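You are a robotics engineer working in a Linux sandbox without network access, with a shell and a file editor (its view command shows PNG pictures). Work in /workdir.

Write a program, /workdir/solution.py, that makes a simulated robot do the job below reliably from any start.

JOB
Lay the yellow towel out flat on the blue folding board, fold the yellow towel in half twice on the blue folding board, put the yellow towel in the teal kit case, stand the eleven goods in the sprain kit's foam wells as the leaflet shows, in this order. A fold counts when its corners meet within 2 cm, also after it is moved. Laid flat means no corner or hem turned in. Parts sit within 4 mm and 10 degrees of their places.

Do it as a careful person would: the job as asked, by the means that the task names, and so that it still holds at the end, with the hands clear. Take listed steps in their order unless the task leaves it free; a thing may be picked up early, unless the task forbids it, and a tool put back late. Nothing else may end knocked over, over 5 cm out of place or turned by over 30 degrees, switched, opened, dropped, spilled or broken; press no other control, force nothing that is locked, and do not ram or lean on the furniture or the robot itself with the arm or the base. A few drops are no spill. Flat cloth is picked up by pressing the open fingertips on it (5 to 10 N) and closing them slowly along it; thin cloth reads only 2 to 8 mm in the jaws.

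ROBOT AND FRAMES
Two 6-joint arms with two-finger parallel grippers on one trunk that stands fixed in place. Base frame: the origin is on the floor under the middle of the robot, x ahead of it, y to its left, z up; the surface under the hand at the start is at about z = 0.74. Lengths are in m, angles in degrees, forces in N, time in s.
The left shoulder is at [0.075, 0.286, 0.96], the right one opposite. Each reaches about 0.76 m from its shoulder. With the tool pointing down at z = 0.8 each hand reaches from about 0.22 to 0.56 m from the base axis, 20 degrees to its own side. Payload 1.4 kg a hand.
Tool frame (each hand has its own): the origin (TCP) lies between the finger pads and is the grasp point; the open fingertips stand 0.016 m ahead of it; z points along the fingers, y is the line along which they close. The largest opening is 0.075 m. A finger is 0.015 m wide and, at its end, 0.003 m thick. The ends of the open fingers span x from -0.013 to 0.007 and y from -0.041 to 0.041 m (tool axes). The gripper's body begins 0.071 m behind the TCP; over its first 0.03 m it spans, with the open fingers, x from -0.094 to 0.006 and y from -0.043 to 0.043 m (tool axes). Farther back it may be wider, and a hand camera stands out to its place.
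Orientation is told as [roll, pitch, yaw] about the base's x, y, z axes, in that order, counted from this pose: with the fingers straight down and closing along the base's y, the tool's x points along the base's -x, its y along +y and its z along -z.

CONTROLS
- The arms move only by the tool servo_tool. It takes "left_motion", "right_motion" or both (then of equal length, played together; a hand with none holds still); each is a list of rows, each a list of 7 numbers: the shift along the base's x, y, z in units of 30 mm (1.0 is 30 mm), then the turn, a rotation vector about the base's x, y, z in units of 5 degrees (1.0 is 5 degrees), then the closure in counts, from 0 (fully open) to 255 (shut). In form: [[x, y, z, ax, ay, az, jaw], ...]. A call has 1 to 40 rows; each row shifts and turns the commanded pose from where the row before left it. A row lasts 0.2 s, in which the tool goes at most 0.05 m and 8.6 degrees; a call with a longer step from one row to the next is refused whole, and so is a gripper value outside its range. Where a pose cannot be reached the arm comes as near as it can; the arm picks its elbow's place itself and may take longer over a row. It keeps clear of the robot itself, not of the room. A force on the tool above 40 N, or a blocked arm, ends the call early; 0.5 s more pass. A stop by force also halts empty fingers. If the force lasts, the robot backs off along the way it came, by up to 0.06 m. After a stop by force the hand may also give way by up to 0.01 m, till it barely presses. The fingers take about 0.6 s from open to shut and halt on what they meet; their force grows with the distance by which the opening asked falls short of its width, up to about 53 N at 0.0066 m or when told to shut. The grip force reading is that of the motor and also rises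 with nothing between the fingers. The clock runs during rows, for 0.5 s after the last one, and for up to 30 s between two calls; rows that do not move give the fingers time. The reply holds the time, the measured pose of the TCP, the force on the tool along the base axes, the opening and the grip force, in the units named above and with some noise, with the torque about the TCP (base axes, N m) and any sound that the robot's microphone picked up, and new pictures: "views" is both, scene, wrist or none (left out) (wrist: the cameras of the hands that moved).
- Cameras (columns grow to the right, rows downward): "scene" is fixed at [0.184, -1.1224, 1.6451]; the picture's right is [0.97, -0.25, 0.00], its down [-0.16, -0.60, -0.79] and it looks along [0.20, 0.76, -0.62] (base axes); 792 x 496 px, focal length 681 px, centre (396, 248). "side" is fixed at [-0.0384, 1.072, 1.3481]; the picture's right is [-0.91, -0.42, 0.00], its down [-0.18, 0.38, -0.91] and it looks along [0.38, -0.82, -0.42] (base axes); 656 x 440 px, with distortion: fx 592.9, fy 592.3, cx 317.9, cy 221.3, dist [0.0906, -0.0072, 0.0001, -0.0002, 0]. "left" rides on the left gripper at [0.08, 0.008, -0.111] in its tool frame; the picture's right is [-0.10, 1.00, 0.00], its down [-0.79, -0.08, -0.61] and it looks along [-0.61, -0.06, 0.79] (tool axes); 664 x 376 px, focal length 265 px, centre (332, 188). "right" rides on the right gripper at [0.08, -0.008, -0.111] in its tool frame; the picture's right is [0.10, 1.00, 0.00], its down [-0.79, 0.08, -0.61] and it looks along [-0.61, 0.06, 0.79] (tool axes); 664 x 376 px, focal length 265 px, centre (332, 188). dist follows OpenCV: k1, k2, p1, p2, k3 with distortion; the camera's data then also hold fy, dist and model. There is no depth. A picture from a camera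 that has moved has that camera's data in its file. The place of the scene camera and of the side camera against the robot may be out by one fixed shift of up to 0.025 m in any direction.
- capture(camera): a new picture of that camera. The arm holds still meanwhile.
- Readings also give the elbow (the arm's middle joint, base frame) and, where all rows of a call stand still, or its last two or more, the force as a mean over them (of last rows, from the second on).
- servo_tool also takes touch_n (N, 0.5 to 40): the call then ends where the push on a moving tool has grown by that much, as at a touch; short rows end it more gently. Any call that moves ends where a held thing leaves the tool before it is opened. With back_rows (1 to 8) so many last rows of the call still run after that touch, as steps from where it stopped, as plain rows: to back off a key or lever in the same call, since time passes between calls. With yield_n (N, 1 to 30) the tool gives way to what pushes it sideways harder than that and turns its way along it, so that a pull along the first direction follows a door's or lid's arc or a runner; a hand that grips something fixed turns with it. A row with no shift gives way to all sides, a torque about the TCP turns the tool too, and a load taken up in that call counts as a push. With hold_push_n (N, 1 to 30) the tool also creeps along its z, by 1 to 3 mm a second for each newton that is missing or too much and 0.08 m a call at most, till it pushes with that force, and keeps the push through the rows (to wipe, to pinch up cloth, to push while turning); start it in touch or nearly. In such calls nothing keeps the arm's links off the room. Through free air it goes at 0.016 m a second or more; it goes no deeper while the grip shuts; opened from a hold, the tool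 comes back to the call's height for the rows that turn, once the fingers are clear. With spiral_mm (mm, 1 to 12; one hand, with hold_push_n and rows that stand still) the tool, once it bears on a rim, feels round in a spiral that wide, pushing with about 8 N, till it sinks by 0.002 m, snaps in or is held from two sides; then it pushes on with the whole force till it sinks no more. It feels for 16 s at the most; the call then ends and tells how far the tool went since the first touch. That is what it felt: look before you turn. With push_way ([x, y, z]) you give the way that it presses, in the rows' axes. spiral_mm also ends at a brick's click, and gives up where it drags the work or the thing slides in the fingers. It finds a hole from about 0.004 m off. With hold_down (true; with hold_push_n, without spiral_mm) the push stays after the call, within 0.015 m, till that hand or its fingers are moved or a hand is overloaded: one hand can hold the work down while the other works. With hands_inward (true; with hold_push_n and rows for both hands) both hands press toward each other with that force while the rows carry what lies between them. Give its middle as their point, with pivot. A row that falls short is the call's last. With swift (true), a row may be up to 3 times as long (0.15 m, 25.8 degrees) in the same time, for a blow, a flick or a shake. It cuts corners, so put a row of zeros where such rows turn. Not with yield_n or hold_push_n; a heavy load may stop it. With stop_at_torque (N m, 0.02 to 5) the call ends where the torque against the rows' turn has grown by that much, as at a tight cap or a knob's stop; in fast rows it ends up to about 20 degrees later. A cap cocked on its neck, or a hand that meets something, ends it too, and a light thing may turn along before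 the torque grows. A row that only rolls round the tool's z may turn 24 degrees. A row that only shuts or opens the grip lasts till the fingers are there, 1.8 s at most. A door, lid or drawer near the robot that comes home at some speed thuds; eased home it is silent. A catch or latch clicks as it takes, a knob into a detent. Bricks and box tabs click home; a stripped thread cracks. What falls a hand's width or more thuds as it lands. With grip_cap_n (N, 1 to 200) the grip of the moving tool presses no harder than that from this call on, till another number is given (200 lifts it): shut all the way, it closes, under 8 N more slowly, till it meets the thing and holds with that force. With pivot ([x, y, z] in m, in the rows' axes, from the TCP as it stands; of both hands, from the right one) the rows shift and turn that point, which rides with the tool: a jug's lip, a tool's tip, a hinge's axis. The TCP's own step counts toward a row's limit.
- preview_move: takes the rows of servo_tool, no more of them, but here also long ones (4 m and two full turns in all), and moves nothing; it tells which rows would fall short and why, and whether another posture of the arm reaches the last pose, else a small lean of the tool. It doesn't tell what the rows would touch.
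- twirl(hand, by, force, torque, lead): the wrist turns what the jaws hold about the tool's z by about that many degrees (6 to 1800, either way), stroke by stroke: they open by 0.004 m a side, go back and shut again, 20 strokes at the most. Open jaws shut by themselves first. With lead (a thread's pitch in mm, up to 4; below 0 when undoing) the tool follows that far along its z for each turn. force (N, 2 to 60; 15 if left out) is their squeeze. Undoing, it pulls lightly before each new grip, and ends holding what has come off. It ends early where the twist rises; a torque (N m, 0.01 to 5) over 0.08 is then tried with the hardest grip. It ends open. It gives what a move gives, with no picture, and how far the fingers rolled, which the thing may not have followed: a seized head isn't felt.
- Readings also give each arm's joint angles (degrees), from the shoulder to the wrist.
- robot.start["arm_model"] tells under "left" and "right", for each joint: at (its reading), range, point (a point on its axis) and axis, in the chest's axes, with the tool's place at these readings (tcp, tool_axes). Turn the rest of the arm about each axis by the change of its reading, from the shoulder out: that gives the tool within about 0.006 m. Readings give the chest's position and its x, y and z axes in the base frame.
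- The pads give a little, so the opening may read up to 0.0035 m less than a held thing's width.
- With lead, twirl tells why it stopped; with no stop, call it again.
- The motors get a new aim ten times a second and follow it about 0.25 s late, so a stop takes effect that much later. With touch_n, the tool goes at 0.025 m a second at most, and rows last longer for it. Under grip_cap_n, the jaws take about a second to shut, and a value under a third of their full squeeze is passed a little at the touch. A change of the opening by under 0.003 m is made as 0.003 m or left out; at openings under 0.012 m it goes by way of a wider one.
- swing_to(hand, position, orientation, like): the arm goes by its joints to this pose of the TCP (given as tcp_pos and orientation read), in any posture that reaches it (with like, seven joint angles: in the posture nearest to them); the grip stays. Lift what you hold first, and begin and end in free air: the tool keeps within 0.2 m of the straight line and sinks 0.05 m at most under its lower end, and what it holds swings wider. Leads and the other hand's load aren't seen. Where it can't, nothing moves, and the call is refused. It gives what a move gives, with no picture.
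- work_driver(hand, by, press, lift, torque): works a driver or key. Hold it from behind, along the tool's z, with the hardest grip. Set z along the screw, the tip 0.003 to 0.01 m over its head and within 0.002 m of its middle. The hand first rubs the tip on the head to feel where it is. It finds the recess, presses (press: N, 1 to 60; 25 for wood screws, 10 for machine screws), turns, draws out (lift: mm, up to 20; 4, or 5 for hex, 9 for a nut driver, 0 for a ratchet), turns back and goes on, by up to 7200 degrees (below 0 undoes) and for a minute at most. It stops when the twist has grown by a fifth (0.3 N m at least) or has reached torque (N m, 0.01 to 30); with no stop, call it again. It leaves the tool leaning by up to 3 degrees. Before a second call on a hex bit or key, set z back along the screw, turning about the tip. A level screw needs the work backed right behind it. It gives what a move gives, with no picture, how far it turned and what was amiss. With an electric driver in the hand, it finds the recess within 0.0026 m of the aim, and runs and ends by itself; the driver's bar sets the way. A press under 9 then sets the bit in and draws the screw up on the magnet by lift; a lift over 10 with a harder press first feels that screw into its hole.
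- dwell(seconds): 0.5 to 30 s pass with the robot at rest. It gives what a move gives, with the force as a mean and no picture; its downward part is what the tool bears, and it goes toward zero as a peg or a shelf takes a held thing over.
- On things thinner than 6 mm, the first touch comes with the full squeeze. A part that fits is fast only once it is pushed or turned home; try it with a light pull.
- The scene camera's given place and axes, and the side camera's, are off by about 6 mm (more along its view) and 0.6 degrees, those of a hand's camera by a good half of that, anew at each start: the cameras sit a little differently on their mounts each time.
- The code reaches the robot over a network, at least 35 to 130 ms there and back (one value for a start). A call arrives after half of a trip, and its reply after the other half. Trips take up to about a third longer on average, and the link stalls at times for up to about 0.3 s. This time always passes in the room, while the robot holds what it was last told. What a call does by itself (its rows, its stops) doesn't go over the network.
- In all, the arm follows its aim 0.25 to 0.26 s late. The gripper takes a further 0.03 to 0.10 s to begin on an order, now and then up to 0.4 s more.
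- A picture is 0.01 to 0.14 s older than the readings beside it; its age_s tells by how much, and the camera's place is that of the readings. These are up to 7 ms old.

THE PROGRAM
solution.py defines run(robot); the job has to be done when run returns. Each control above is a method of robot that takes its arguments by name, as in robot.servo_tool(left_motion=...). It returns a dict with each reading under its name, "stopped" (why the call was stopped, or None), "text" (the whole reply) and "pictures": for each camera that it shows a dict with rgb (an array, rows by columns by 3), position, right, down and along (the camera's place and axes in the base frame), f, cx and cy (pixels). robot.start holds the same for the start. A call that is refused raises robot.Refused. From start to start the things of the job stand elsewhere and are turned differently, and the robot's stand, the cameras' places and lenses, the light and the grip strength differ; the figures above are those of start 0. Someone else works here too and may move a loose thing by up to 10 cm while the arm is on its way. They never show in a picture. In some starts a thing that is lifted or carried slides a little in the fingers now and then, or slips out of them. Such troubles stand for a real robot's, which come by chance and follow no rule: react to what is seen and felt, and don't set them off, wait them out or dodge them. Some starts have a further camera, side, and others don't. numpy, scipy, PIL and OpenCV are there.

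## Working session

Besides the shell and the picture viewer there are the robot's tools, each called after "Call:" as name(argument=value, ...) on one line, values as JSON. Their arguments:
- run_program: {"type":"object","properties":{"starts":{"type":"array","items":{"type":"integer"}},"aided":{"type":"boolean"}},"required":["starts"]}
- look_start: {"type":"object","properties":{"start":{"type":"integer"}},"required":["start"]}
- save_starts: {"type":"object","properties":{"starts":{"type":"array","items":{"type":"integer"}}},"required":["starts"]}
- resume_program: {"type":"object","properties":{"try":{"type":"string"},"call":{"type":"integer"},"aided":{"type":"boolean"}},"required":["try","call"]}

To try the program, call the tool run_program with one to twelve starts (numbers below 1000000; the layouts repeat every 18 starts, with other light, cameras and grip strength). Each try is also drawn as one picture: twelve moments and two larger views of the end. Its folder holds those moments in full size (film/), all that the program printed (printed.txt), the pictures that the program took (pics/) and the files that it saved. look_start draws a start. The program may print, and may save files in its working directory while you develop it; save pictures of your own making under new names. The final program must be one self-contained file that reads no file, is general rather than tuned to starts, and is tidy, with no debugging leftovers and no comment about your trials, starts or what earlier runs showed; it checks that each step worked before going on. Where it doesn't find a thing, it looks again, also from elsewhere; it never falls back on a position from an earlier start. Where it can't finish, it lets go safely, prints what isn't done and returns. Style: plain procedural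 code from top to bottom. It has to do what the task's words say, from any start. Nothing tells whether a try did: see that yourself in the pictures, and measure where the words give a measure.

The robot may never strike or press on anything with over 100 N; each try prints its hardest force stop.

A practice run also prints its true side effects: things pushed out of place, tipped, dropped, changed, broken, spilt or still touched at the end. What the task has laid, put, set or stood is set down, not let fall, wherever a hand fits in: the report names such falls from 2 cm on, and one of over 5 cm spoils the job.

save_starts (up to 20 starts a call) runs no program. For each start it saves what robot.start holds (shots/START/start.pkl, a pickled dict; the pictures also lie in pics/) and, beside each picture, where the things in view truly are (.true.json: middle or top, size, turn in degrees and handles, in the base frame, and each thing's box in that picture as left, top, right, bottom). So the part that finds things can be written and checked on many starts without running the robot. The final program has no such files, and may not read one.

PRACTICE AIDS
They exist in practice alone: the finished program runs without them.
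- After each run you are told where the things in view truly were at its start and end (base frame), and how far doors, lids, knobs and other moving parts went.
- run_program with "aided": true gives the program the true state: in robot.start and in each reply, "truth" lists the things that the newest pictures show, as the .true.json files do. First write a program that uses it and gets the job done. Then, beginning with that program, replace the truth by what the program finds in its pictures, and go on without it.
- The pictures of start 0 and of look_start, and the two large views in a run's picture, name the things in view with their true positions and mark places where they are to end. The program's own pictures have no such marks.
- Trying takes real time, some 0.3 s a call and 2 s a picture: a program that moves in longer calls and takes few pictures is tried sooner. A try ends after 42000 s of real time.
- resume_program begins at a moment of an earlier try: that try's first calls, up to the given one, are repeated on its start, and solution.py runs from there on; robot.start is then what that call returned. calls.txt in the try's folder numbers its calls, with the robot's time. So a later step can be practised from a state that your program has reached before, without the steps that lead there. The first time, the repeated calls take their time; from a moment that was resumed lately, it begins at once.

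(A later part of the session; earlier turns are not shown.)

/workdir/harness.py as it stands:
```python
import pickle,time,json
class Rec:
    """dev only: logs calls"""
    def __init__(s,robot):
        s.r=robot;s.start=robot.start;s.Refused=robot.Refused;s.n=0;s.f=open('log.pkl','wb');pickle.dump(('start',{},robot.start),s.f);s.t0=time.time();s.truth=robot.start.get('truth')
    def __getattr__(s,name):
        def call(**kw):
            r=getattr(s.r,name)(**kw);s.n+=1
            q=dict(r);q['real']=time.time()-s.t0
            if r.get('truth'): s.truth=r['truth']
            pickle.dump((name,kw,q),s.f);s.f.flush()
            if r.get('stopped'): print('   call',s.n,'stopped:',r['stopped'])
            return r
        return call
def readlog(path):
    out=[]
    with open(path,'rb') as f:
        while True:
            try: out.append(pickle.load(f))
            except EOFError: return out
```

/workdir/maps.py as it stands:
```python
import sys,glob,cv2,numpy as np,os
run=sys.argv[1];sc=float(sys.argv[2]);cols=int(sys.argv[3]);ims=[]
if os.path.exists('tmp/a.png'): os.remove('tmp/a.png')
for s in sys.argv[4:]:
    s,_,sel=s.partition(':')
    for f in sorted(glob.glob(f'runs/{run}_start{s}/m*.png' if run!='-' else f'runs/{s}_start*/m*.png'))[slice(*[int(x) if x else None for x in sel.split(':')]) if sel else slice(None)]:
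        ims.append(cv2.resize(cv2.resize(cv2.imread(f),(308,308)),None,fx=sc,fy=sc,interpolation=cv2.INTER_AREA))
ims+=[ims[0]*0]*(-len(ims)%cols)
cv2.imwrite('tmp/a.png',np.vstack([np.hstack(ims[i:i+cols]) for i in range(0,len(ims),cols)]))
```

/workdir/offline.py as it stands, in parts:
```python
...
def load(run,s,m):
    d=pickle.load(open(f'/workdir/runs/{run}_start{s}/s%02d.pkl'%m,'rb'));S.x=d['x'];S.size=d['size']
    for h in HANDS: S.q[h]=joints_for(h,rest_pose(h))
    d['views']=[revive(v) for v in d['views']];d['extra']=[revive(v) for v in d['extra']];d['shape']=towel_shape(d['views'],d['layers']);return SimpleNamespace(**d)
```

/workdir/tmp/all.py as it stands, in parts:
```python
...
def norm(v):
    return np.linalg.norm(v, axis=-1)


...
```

```bash
cd /workdir; for s in 0 1 2 3 4 5 6 7 8 9 10 11; do grep -B1 -A6 "^V2" runs/024_start$s/dev.txt | grep -E "^(V2|close|lift)" | tr '\n' ' ' | sed 's/V2/\n'$s' V2/g; s/lift \[\[[^t]*//g; s/  */ /g'; done | cut -c1-100; cat > tmp/fg2.py <<'EOF'
import sys,re,glob,numpy as np
f=lambda v:'(%s)'%','.join('%d'%x for x in np.round(v))
for run in sys.argv[1:]:
  for d in sorted(glob.glob(f'/workdir/runs/{run}_start*'),key=lambda s:int(s.split('start')[-1])):
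    L=[l.strip() for l in open(d+'/dev.txt')];s=d.split('start')[-1]
    for i,l in enumerate(L):
        if l.startswith('flip 1') and i+1<len(L) and L[i+1].startswith('end'):
            g=eval(l[7:].replace('array',''));e,ct=L[i+1][4:].split(')] ');e=eval(e.replace('array','')+')]');ct=np.array(eval(ct))
            nx=[x for x in L[i:] if x.startswith('[L')]
            C=np.array(eval(re.search(r'\[\[.*\]\]',nx[0])[0]));o=[]
            for (h,c,sp,goal),(_,tip,g2) in zip(sorted(g),sorted(e)):
                k=np.argsort(np.linalg.norm(C[:,:2]-g2,axis=1))[:2];k=k[np.argsort(-ct[k,0])];b,t=k
                o.append(f'{h} heldcorner-tip{f(ct[t]-tip+[0,0,746])} tipz{tip[2]-746:.0f} botrel{f(C[b,:2]-ct[b,:2])} top-tip{C[t,0]-tip[0]:.0f}')
            print(s,' | '.join(o),'|',L[i-2][6:],'|',L[i-1][5:])
EOF
echo; python tmp/fg2.py 024 021
```

```text
0 V2 pin False close l 13.7 t16 tip-spot [ 2. -21.] 
0 V2 pin True close l 12.7 t13 tip-spot [ 3. -15.] 
0 V2 pin False close l 10.8 t13 tip-spot [ -1. -23.] 
1 V2 pin True close l 12.5 t13 tip-spot [ 0. -11.] 
2 V2 pin True close l 9.9 t13 tip-spot [ -0. -11.] 
3 V2 pin False close l 13.8 t13 tip-spot [ 4. -25.] 
4 V2 pin True close l 14.4 t13 tip-spot [ 1. -12.] 
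5 V2 pin True close l 10.7 t13 tip-spot [ 2. -9.] 
6 V2 pin False close l 12.4 t13 tip-spot [ 1. -23.] 
7 V2 pin True close l 13.7 t13 tip-spot [ -2. -10.] 
7 V2 pin True close l 14.8 t13 tip-spot [ 1. -10.] 
8 V2 pin True close l 13.9 t13 tip-spot [ -0. -11.] 
9 V2 pin False close l 11.8 t13 tip-spot [ -2. -25.] 
10 V2 pin True close l 11.8 t13 tip-spot [ 2. -11.] 
10 V2 pin True close l 13.4 t13 tip-spot [ 4. -13.] 
11 V2 pin True close l 13.0 t13 tip-spot [ -0. -14.] 

0 l heldcorner-tip(1,9,13) tipz14 botrel(1,0) top-tip18 | r heldcorner-tip(-3,-16,-3) tipz13 botrel(2,2) top-tip28 | r 5.3 t9 l 4.0 t8 | r 5.1 d[ 16 249] l 3.2 d[ 18 254]
1 l heldcorner-tip(2,20,7) tipz13 botrel(1,1) top-tip16 | r heldcorner-tip(-4,-12,8) tipz14 botrel(-1,0) top-tip38 | r 6.1 t9 l 2.6 t6 | r 6.1 d[ 16 253] l 2.2 d[ 19 247]
2 l heldcorner-tip(2,15,0) tipz14 botrel(0,0) top-tip26 | r heldcorner-tip(-6,-17,-5) tipz17 botrel(1,1) top-tip40 | r 4.0 t18 l 3.7 t9 | r 3.7 d[ 21 239] l 3.7 d[ 16 242]
3 l heldcorner-tip(-1,16,-1) tipz14 botrel(-8,6) top-tip11 | r heldcorner-tip(-2,-9,-4) tipz14 botrel(9,3) top-tip57 | r 3.9 t16 l 6.5 t9 | r 3.9 d[ 18 249] l 3.4 d[ 15 251]
4 l heldcorner-tip(0,18,-1) tipz15 botrel(-1,1) top-tip30 | r heldcorner-tip(-6,-7,10) tipz15 botrel(0,-1) top-tip38 | r 3.6 t9 l 4.9 t6 | r 3.6 d[ 14 252] l 2.6 d[ 18 250]
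5 l heldcorner-tip(1,15,0) tipz15 botrel(1,0) top-tip26 | r heldcorner-tip(-1,-10,1) tipz13 botrel(-1,0) top-tip50 | r 5.5 t9 l 3.4 t8 | r 5.2 d[ 11 244] l 3.4 d[ 15 244]
6 l heldcorner-tip(-6,19,0) tipz14 botrel(-1,1) top-tip26 | r heldcorner-tip(-5,-12,5) tipz14 botrel(12,2) top-tip61 | r 4.2 t9 l 4.4 t8 | r 4.2 d[ 16 255] l 4.4 d[ 19 253]
7 l heldcorner-tip(-2,9,23) tipz13 botrel(2,0) top-tip28 | r heldcorner-tip(-8,-13,14) tipz10 botrel(-3,0) top-tip50 | r 3.2 t20 l 3.2 t9 | r 2.9 d[ 18 235] l 3.2 d[ 26 242]
8 l heldcorner-tip(-2,15,7) tipz14 botrel(0,-1) top-tip15 | r heldcorner-tip(-6,-6,8) tipz17 botrel(0,0) top-tip39 | r 5.0 t9 l 6.2 t6 | r 4.8 d[ 12 250] l 2.4 d[ 21 240]
9 l heldcorner-tip(-3,9,20) tipz14 botrel(0,-1) top-tip28 | r heldcorner-tip(-6,-2,4) tipz14 botrel(-1,1) top-tip21 | r 4.5 t14 l 3.4 t6 | r 4.2 d[  8 245] l 3.4 d[ 23 242]
10 l heldcorner-tip(-3,20,13) tipz16 botrel(-1,-1) top-tip21 | r heldcorner-tip(0,-5,1) tipz14 botrel(8,5) top-tip34 | r 4.0 t18 l 2.5 t9 | r 3.7 d[  9 256] l 2.5 d[ 23 247]
11 l heldcorner-tip(-2,13,2) tipz13 botrel(2,-1) top-tip26 | r heldcorner-tip(-9,-8,6) tipz12 botrel(6,1) top-tip38 | r 5.6 t9 l 3.6 t9 | r 5.6 d[ 16 247] l 3.6 d[ 14 246]
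11 l heldcorner-tip(-1,15,2) tipz13 botrel(1,0) top-tip28 | r heldcorner-tip(-3,-10,0) tipz12 botrel(-2,0) top-tip26 | r 5.4 t9 l 5.3 t8 | r 5.3 d[ 16 249] l 5.3 d[ 14 252]
12 l heldcorner-tip(4,13,-1) tipz14 botrel(1,0) top-tip33 | r heldcorner-tip(-3,-10,1) tipz17 botrel(0,0) top-tip30 | r 3.9 t9 l 3.9 t9 | r 3.9 d[ 14 241] l 3.5 d[ 14 251]
13 l heldcorner-tip(2,10,-1) tipz16 botrel(-6,1) top-tip19 | r heldcorner-tip(-5,-21,-1) tipz14 botrel(6,4) top-tip55 | r 5.4 t9 l 5.4 t8 | r 5.4 d[ 25 242] l 2.6 d[ 10 254]
14 l heldcorner-tip(0,16,0) tipz13 botrel(1,1) top-tip23 | r heldcorner-tip(-2,-11,-1) tipz15 botrel(-2,-3) top-tip39 | r 3.8 t9 l 5.2 t9 | r 3.6 d[ 15 235] l 5.0 d[ 17 242]
15 l heldcorner-tip(-1,17,11) tipz14 botrel(3,-1) top-tip22 | r heldcorner-tip(2,-13,-2) tipz14 botrel(7,2) top-tip38 | r 4.1 t9 l 2.9 t9 | r 3.8 d[ 14 240] l 2.9 d[ 22 243]
16 l heldcorner-tip(-3,17,14) tipz16 botrel(2,-1) top-tip24 | r heldcorner-tip(-14,-16,20) tipz13 botrel(3,2) top-tip30 | r 5.3 t9 l 5.6 t8 | r 2.8 d[ 27 248] l 2.4 d[ 23 242]
17 l heldcorner-tip(0,13,18) tipz15 botrel(2,1) top-tip27 | r heldcorner-tip(-4,-13,-5) tipz15 botrel(-3,2) top-tip56 | r 5.4 t18 l 6.8 t9 | r 4.8 d[ 19 244] l 2.7 d[ 23 249]
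```

```bash
cd /workdir; ls runs/024_start7/m*.png | wc -l; python maps.py 024 0.75 7 7:6:13 1:4:11 9:3:10 5:11:18 && echo ok
```

```text
21
ok
```

View /workdir/tmp/a.png

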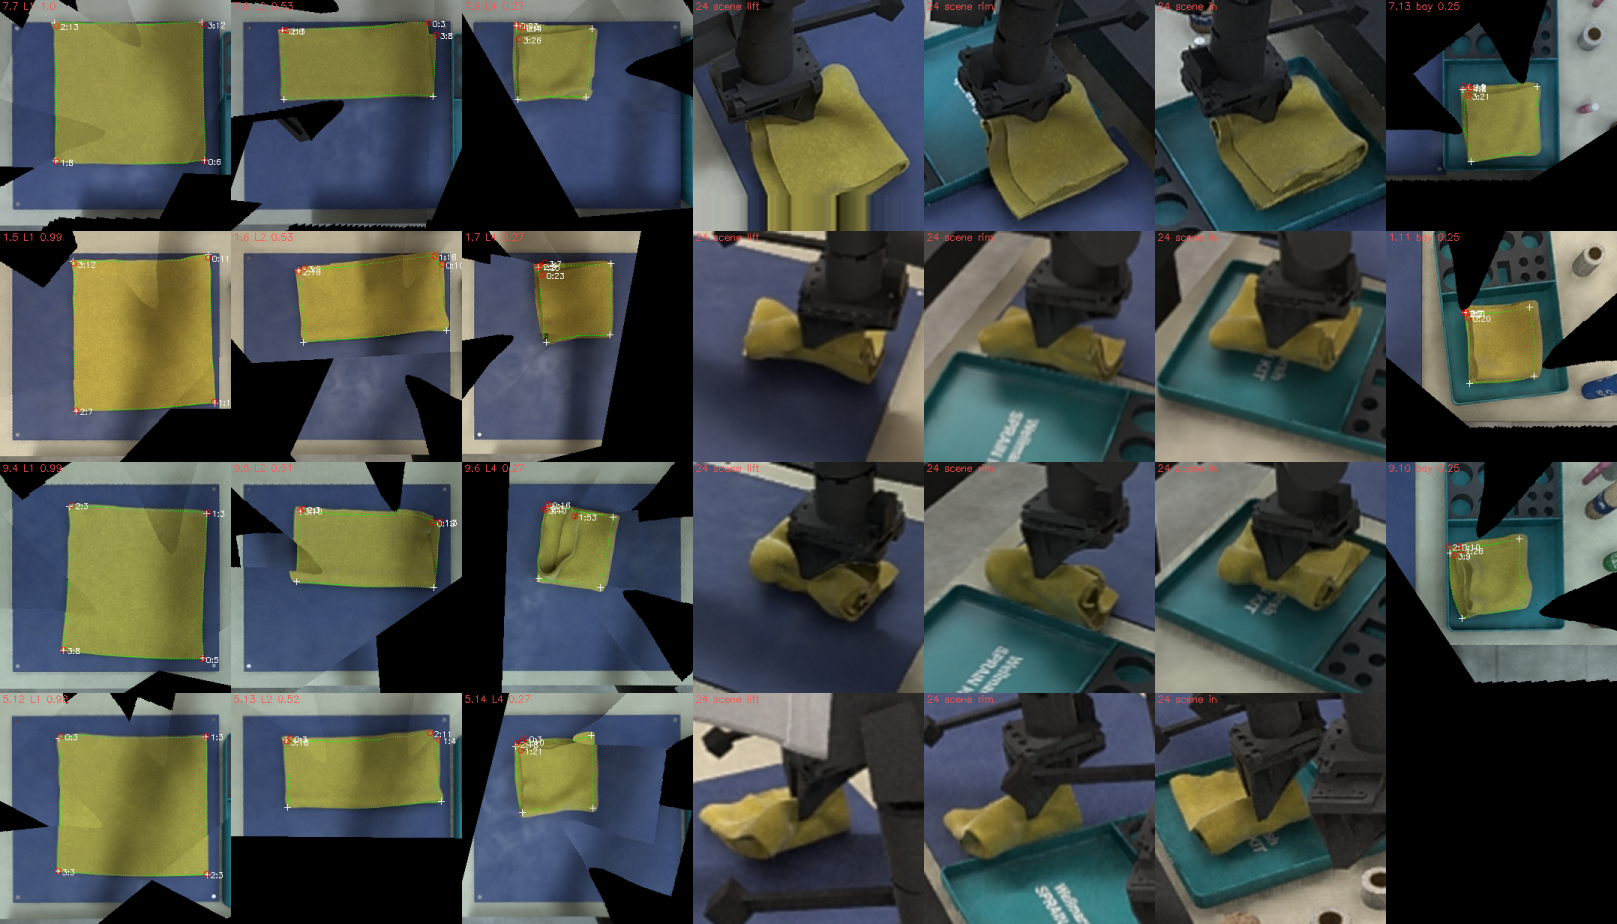

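```bash
cd /workdir; cat > tmp/tr.py <<'EOF'
import sys,re,glob,numpy as np,pickle
sys.path.insert(0,'/workdir')
f=lambda v:'(%s)'%','.join('%d'%x for x in np.round(v))
run=sys.argv[1];OUT={}
for d in sorted(glob.glob(f'/workdir/runs/{run}_start*'),key=lambda s:int(s.split('start')[-1])):
    s=int(d.split('start')[-1]);T=[]
    with open(d+'/log.pkl','rb') as fh:
        n=-1
        while True:
            try: name,kw,r=pickle.load(fh)
            except EOFError: break
            n+=1
            t=[x for x in (r.get('truth') or []) if 'towel' in x['name']]
            T.append((name,kw.get('camera'),'hold_push_n' in kw,(np.array(t[0]['own_corners'])-[0,0,.746])*1000 if t else None))
    OUT[s]=T
pickle.dump(OUT,open(f'/workdir/tmp/tr{run}.pkl','wb'))
EOF
python tmp/tr.py 024; cat > tmp/tr2.py <<'EOF'
import sys,re,glob,numpy as np,pickle
f=lambda v:'(%s)'%','.join('%d'%x for x in np.round(v))
run=sys.argv[1];O=pickle.load(open(f'/workdir/tmp/tr{run}.pkl','rb'))
for mode in (1,2,3):
  print('mode',mode)
  for s,T in O.items():
    txt=open(f'/workdir/runs/{run}_start{s}/dev.txt').read();marks=[(m[1],int(m[2])) for m in re.finditer(r'\[(\w+) m\d+ c(\d+)',txt)]
    want={1:('L1','L2'),2:('L2','L4'),3:('L4','bay')}[mode]
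    for (a,ca),(b,cb) in zip(marks,marks[1:]):
        if (a,b)!=want: continue
        seq=[(t[1],t[3],any(x[2] for x in T[ca:ca+i])) for i,t in enumerate(T[ca:cb+1]) if t[3] is not None];C0=seq[0][1]
        seq=[x for x in seq if x[2]]
        if mode==1:
            far=np.argsort(-C0[:,0])[:2];far=far[np.argsort(-C0[far,1])]
            print(s,' | '.join('lr'[j]+' '+' '.join(c[0]+f(C[k,:2]-C0[k,:2]) for c,C,_ in (seq[0],seq[1+j],seq[3],seq[4])) for j,k in enumerate(far)))
        elif mode==2:
            k=np.argsort(-C0[:,1])[:2];k=k[np.argsort(C0[k,2])]
            print(s,' | '.join(' '.join(c[0]+f(C[j,:2]-C0[j,:2]) for c,C,_ in seq[:4]) for j in k))
        else:
            k=np.argsort(C0[:,2]);C=seq[-1][1];print(s,'before',*[f(C0[j]-[*C0[k[0],:2],0]) for j in k],'after',*[f(C[j]-[*C[k[0],:2],0]) for j in k],'dx %d'%(C[k[0],0]-C0[k[0],0]))
EOF
python tmp/tr2.py 024
```

```text
mode 1Traceback (most recent call last):
  File "/workdir/tmp/tr2.py", line 15, in <module>
    print(s,' | '.join('lr'[j]+' '+' '.join(c[0]+f(C[k,:2]-C0[k,:2]) for c,C,_ in (seq[0],seq[1+j],seq[3],seq[4])) for j,k in enumerate(far)))
            ~~~~~~~~~~^^^^^^^^^^^^^^^^^^^^^^^^^^^^^^^^^^^^^^^^^^^^^^^^^^^^^^^^^^^^^^^^^^^^^^^^^^^^^^^^^^^^^^^^^^^^^^^^^^^^^^^^^^^^^^^^^^^^^^^
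  File "/workdir/tmp/tr2.py", line 15, in <genexpr>
    print(s,' | '.join('lr'[j]+' '+' '.join(c[0]+f(C[k,:2]-C0[k,:2]) for c,C,_ in (seq[0],seq[1+j],seq[3],seq[4])) for j,k in enumerate(far)))
                                   ~~~~~~~~^^^^^^^^^^^^^^^^^^^^^^^^^^^^^^^^^^^^^^^^^^^^^^^^^^^^^^^^^^^^^^^^^^^^^^^
  File "/workdir/tmp/tr2.py", line 15, in <genexpr>
    print(s,' | '.join('lr'[j]+' '+' '.join(c[0]+f(C[k,:2]-C0[k,:2]) for c,C,_ in (seq[0],seq[1+j],seq[3],seq[4])) for j,k in enumerate(far)))
                                            ~^^^
TypeError: 'NoneType' object is not subscriptable
```

```bash
cd /workdir; sed -i 's/if t\[3\] is not None\]/if t[3] is not None and t[1]]/' tmp/tr2.py; python tmp/tr2.py 024
```

```text
mode 1
0 l s(-11,-2) r(-11,-2) s(-11,-2) l(-10,-2) | r s(-19,-7) l(-19,-7) s(-18,-6) l(-16,-4)
1 l s(-9,1) r(-9,1) s(-9,1) l(-8,2) | r s(-12,-6) l(-11,-5) s(-12,-5) l(-13,-5)
2 l s(-13,2) r(-11,2) s(-8,2) l(-8,2) | r s(-10,-4) l(-11,-4) s(-11,-4) l(-10,-3)
3 l s(-12,2) r(-12,2) s(-12,0) l(-20,6) | r s(-14,-3) l(-14,-3) s(-4,4) l(5,7)
4 l s(-22,7) r(-22,7) s(-18,7) l(-19,8) | r s(-16,0) l(-16,0) s(-5,5) l(-5,4)
5 l s(-9,0) r(-9,0) s(-6,2) l(-5,2) | r s(-17,-7) l(-17,-7) s(-6,-3) l(-7,-3)
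6 l s(-14,0) r(-14,0) s(-14,1) l(-15,2) | r s(-17,-5) l(-17,-5) s(-13,-2) l(-1,0)
7 l s(-14,1) r(-13,1) s(-11,1) l(-9,1) | r s(-19,-4) l(-19,-4) s(-18,-4) l(-21,-4)
8 l s(-9,5) r(-9,5) s(-9,5) l(-9,4) | r s(-8,-2) l(-7,-2) s(1,2) l(1,2)
9 l s(-10,1) r(-10,1) s(-7,0) l(-7,-1) | r s(-18,-5) l(-18,-5) s(-17,-5) l(-18,-4)
10 l s(-15,-4) r(-14,-4) s(-13,-2) l(-14,-3) | r s(-19,-11) l(-19,-11) s(-17,-8) l(-9,-3)
11 l s(-16,4) r(-16,4) s(-15,4) l(-13,3) | r s(-13,-2) l(-13,-2) s(-14,-1) l(-8,0)
mode 2
0 s(1,-11) l(1,-11) s(3,-10) l(4,-19) | s(1,-11) l(1,-11) s(2,-10) l(4,-18)
1 s(6,-18) l(6,-18) s(9,-19) l(10,-20) | s(6,-17) l(6,-17) s(10,-19) l(11,-20)
2 s(1,-16) l(1,-16) s(1,-16) l(1,-18) | s(1,-16) l(1,-16) s(2,-16) l(5,-18)
3 s(3,-12) l(3,-11) s(3,-8) l(7,-15) | s(2,-13) l(2,-12) s(3,-9) l(10,-15)
4 s(1,-12) l(1,-12) s(2,-11) l(2,-11) | s(1,-12) l(1,-12) s(1,-12) l(4,-8)
5 s(0,-7) l(0,-7) s(0,-7) l(0,-7) | s(-2,-10) l(-2,-10) s(-1,-11) l(0,-9)
6 s(2,-12) l(2,-12) s(3,-11) l(4,-14) | s(3,-13) l(3,-12) s(5,-11) l(6,-14)
7 s(1,-8) l(1,-8) s(5,-9) l(6,-12) | s(0,-8) l(1,-8) s(5,-10) l(6,-12)
8 s(1,-12) l(1,-13) s(3,-12) l(3,-12) | s(1,-14) l(1,-14) s(2,-13) l(2,-13)
9 s(0,-14) l(0,-14) s(1,-14) l(2,-26) | s(-1,-15) l(-1,-15) s(0,-15) l(2,-27)
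10 s(0,-12) l(0,-13) s(0,-12) l(0,-12) | s(-1,-12) l(0,-13) s(-1,-12) l(-1,-12)
11 s(0,-11) l(0,-9) s(0,-7) l(0,-7) | s(1,-11) l(0,-9) s(0,-6) l(3,-5)
mode 3
0 before (0,0,3) (-7,6,11) (-19,15,16) (-21,3,24) after (0,0,1) (-7,1,8) (-16,11,15) (-15,1,22) dx -114
0 before (0,0,3) (-5,5,7) (-8,8,12) (-7,-1,22) after (0,0,1) (-4,1,6) (-4,2,12) (2,-10,20) dx -80
0 before (0,0,3) (4,-7,9) (4,2,13) (11,-4,34) after (0,0,1) (13,-14,6) (10,-9,11) (16,-19,21) dx -81
1 before (0,0,7) (-6,10,9) (-24,4,23) (-7,14,25) after (0,0,2) (1,-1,7) (-9,-6,20) (1,4,21) dx -176
2 before (0,0,3) (-2,7,8) (-2,16,20) (-11,8,24) after (0,0,1) (-4,-3,6) (-1,12,17) (-8,1,19) dx -104
3 before (0,0,3) (-1,8,11) (-6,15,20) (-19,4,25) after (0,0,1) (0,-2,9) (-2,3,17) (-13,-7,23) dx -191
4 before (0,0,3) (3,7,11) (6,14,18) (-3,1,22) after (0,0,1) (6,2,8) (9,9,14) (8,-4,18) dx -178
6 before (0,0,3) (8,9,9) (-10,-2,21) (9,12,22) after (0,0,2) (8,-28,7) (-1,-45,19) (13,-31,18) dx -73
7 before (0,0,4) (0,7,11) (4,15,23) (-24,10,26) after (0,0,2) (-3,0,8) (2,13,19) (-18,4,21) dx -197
7 before (0,0,4) (-6,5,8) (-4,16,11) (-17,1,22) after (0,0,1) (-1,4,6) (4,15,11) (-9,3,18) dx -81
8 before (0,0,3) (-10,6,9) (-5,5,18) (-7,-4,25) after (0,0,1) (-6,2,7) (0,2,14) (3,-9,22) dx -188
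9 before (0,0,3) (-3,5,10) (7,-2,16) (-17,-55,53) after (0,0,1) (-18,-10,9) (0,-19,10) (-7,-26,26) dx -166
10 before (0,0,3) (2,14,7) (-5,10,7) (-4,6,24) after (0,0,1) (6,11,3) (-3,6,5) (6,3,20) dx -105
10 before (0,0,3) (-12,7,4) (-2,10,10) (-3,-3,24) after (0,0,1) (-8,0,7) (3,-2,11) (0,-16,20) dx -66
11 before (0,0,3) (4,1,12) (8,3,19) (8,-11,27) after (0,0,1) (3,0,10) (8,-1,16) (7,-16,25) dx -200
```

```bash
cd /workdir; cat > tmp/tr3.py <<'EOF'
import sys,re,glob,numpy as np,pickle
sys.path.insert(0,'/workdir')
from harness import readlog
from scipy.spatial.transform import Rotation as R
f=lambda v:'(%s)'%','.join('%d'%x for x in np.round(v))
for s in range(12):
    d=f'/workdir/runs/024_start{s}';txt=open(d+'/dev.txt').read();c=int(re.search(r'\[L2 m\d+ c(\d+)',txt)[1])
    L=[]
    with open(d+'/log.pkl','rb') as fh:
        for i in range(c+1):
            n,kw,r=pickle.load(fh);r.pop('pictures',None);L.append((n,kw,r))
    k=max(i for i in range(c) if L[i][1].get('camera')=='scene')
    b=[x for x in L[:k] if 'right_orientation' in x[2]][-1][2];o=[]
    for h in ('left','right'):
        M=R.from_euler('xyz',b[h+'_orientation'],degrees=True).as_matrix()@np.diag([-1,1,-1.]);y=M[:,1]*np.sign(M[0,1])
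        o.append('%s tilt %d roll %d az %d zdir%s'%(h[0],np.degrees(np.arccos(-M[2,2])),np.degrees(np.arcsin(y[2])),np.degrees(np.arctan2(y[1],y[0])),f(M[:2,2]*100)))
    print(s,*o,'settles',sum(1 for x in L[k-4:k] if x[0]=='servo_tool' and len(x[1].get('right_motion',x[1].get('left_motion')))<4),sep=' | ')
EOF
python tmp/tr3.py
```

```text
0 | l tilt 5 roll 5 az -2 zdir(10,-2) | r tilt 26 roll 22 az 3 zdir(36,25) | settles | 2
1 | l tilt 8 roll 7 az -5 zdir(14,3) | r tilt 35 roll 25 az -8 zdir(45,37) | settles | 0
2 | l tilt 11 roll 11 az 0 zdir(20,6) | r tilt 53 roll 33 az -13 zdir(54,59) | settles | 0
3 | l tilt 9 roll 9 az 0 zdir(16,7) | r tilt 45 roll 23 az -15 zdir(47,54) | settles | 3
4 | l tilt 11 roll 11 az 2 zdir(20,-2) | r tilt 36 roll 27 az -2 zdir(43,40) | settles | 0
5 | l tilt 8 roll 8 az 0 zdir(15,0) | r tilt 25 roll 21 az 1 zdir(35,24) | settles | 1
6 | l tilt 7 roll 7 az -3 zdir(14,2) | r tilt 38 roll 24 az -4 zdir(40,47) | settles | 1
7 | l tilt 12 roll 11 az 1 zdir(20,6) | r tilt 50 roll 23 az -19 zdir(50,60) | settles | 1
8 | l tilt 13 roll 12 az 3 zdir(23,-4) | r tilt 31 roll 22 az -5 zdir(39,36) | settles | 0
9 | l tilt 7 roll 7 az 1 zdir(14,3) | r tilt 45 roll 28 az -13 zdir(51,50) | settles | 0
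10 | l tilt 9 roll 8 az 0 zdir(16,6) | r tilt 56 roll 33 az -17 zdir(57,61) | settles | 0
11 | l tilt 12 roll 12 az 2 zdir(22,0) | r tilt 36 roll 22 az -7 zdir(39,44) | settles | 0
```

```bash
cd /workdir; cat > tmp/tr4.py <<'EOF'
import sys,re,glob,numpy as np,pickle,cv2
f=lambda v:'(%s)'%','.join('%d'%x for x in np.round(v))
O=pickle.load(open('/workdir/tmp/tr024.pkl','rb'));ims=[]
for s in (3,4,5,8,6,0,1,9,10,2):
    d=f'/workdir/runs/024_start{s}';txt=open(d+'/dev.txt').read();c=int(re.search(r'\[L2 m\d+ c(\d+)',txt)[1])
    L=[]
    with open(d+'/log.pkl','rb') as fh:
        for i in range(c+1): L.append(pickle.load(fh))
    k=max(i for i in range(c) if L[i][1].get('camera')=='scene');j=max(i for i in range(k) if L[i][1].get('camera')=='right');j0=max(i for i in range(j) if L[i][1].get('camera')=='right')
    g=eval(re.search(r'flip 1 (.*)',txt)[1].replace('array',''));C0=O[s][j0][3]
    print(s,[h+f(np.array(c_)-C0[np.argmin(np.linalg.norm(C0[:,:2]-c_,axis=1)),:2])+' z%d'%C0[np.argmin(np.linalg.norm(C0[:,:2]-c_,axis=1)),2] for h,c_,_,_ in g])
    im=L[j][2]['pictures']['right']['rgb'][150:290,262:402,::-1];im=cv2.resize(im,(300,300),interpolation=cv2.INTER_CUBIC);cv2.putText(im,str(s),(3,15),0,.6,(0,0,255));ims.append(im)
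cv2.imwrite('/workdir/tmp/a.png',np.vstack([np.hstack(ims[:5]),np.hstack(ims[5:])]))
EOF
python tmp/tr4.py
```

```text
3 ['r(0,7) z3', 'l(0,2) z3']
4 ['r(0,3) z3', 'l(0,-1) z3']
5 ['r(1,3) z3', 'l(-1,-1) z3']
8 ['r(-3,6) z3', 'l(2,-1) z4']
6 ['r(2,5) z5', 'l(6,-1) z3']
0 ['r(-1,4) z3', 'l(-1,1) z3']
1 ['r(-1,2) z13', 'l(0,-1) z7']
9 ['r(1,4) z5', 'l(-1,1) z8']
10 ['r(1,3) z3', 'l(-1,2) z12']
2 ['r(0,2) z3', 'l(1,0) z3']
```

View /workdir/tmp/a.png

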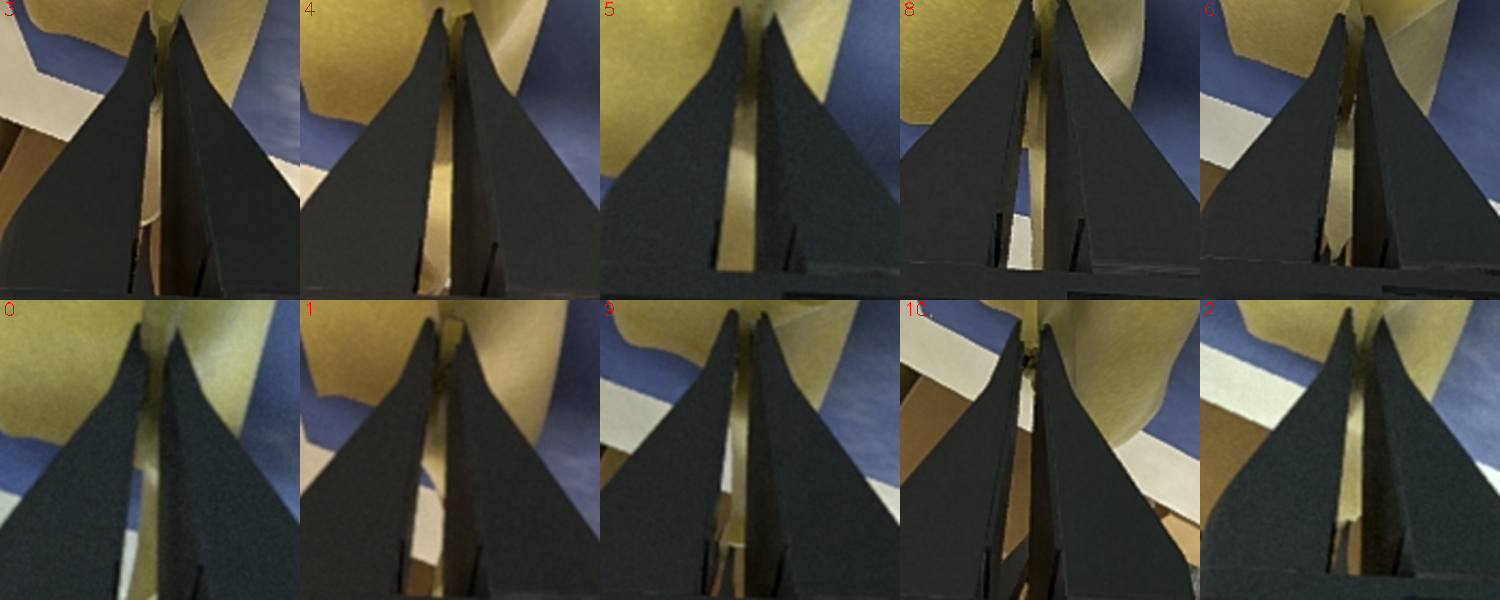

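```bash
cd /workdir; ls; wc -l src/*.py; cat solution.py; cat lib.py
```

```text
__pycache__
brief.py
calls.py
carrydev.py
dev.py
devlib.py
fake.py
gl.py
gooddev.py
harness.py
joints.py
lib.py
maps.py
offline.py
pics
runs
shots
solution.py
src
start0
tb.py
tile.py
tmp
towdev.py
viz.py
   255 src/a_core.py
   452 src/b_sight.py
   351 src/c_move.py
   124 src/d_cloth_sight.py
   420 src/e_towel.py
   262 src/f_goods_sight.py
   441 src/g_goods.py
  2305 total
import sys,os;sys.path.insert(0,'/workdir')
for f in ('lib','devlib','towdev','carrydev'): exec(open('/workdir/%s.py'%f).read())
def run(robot):
    robot=Rec(robot);set_up(robot);begin_calibration(robot.start['pictures'])
    try: pack_towel();P('DONE')
    except Exception: P(traceback.format_exc()[-500:])
import glob
SRC=''.join(open(f).read() for f in sorted(glob.glob('/workdir/src/[a-y]_*.py')))
open('/workdir/tmp/all.py','w').write(SRC)
exec(compile(SRC,'/workdir/tmp/all.py','exec'))
import os,sys
if '/runs/' not in os.getcwd() and os.path.exists('/workdir/tmp/a.png'): os.remove('/workdir/tmp/a.png')
```

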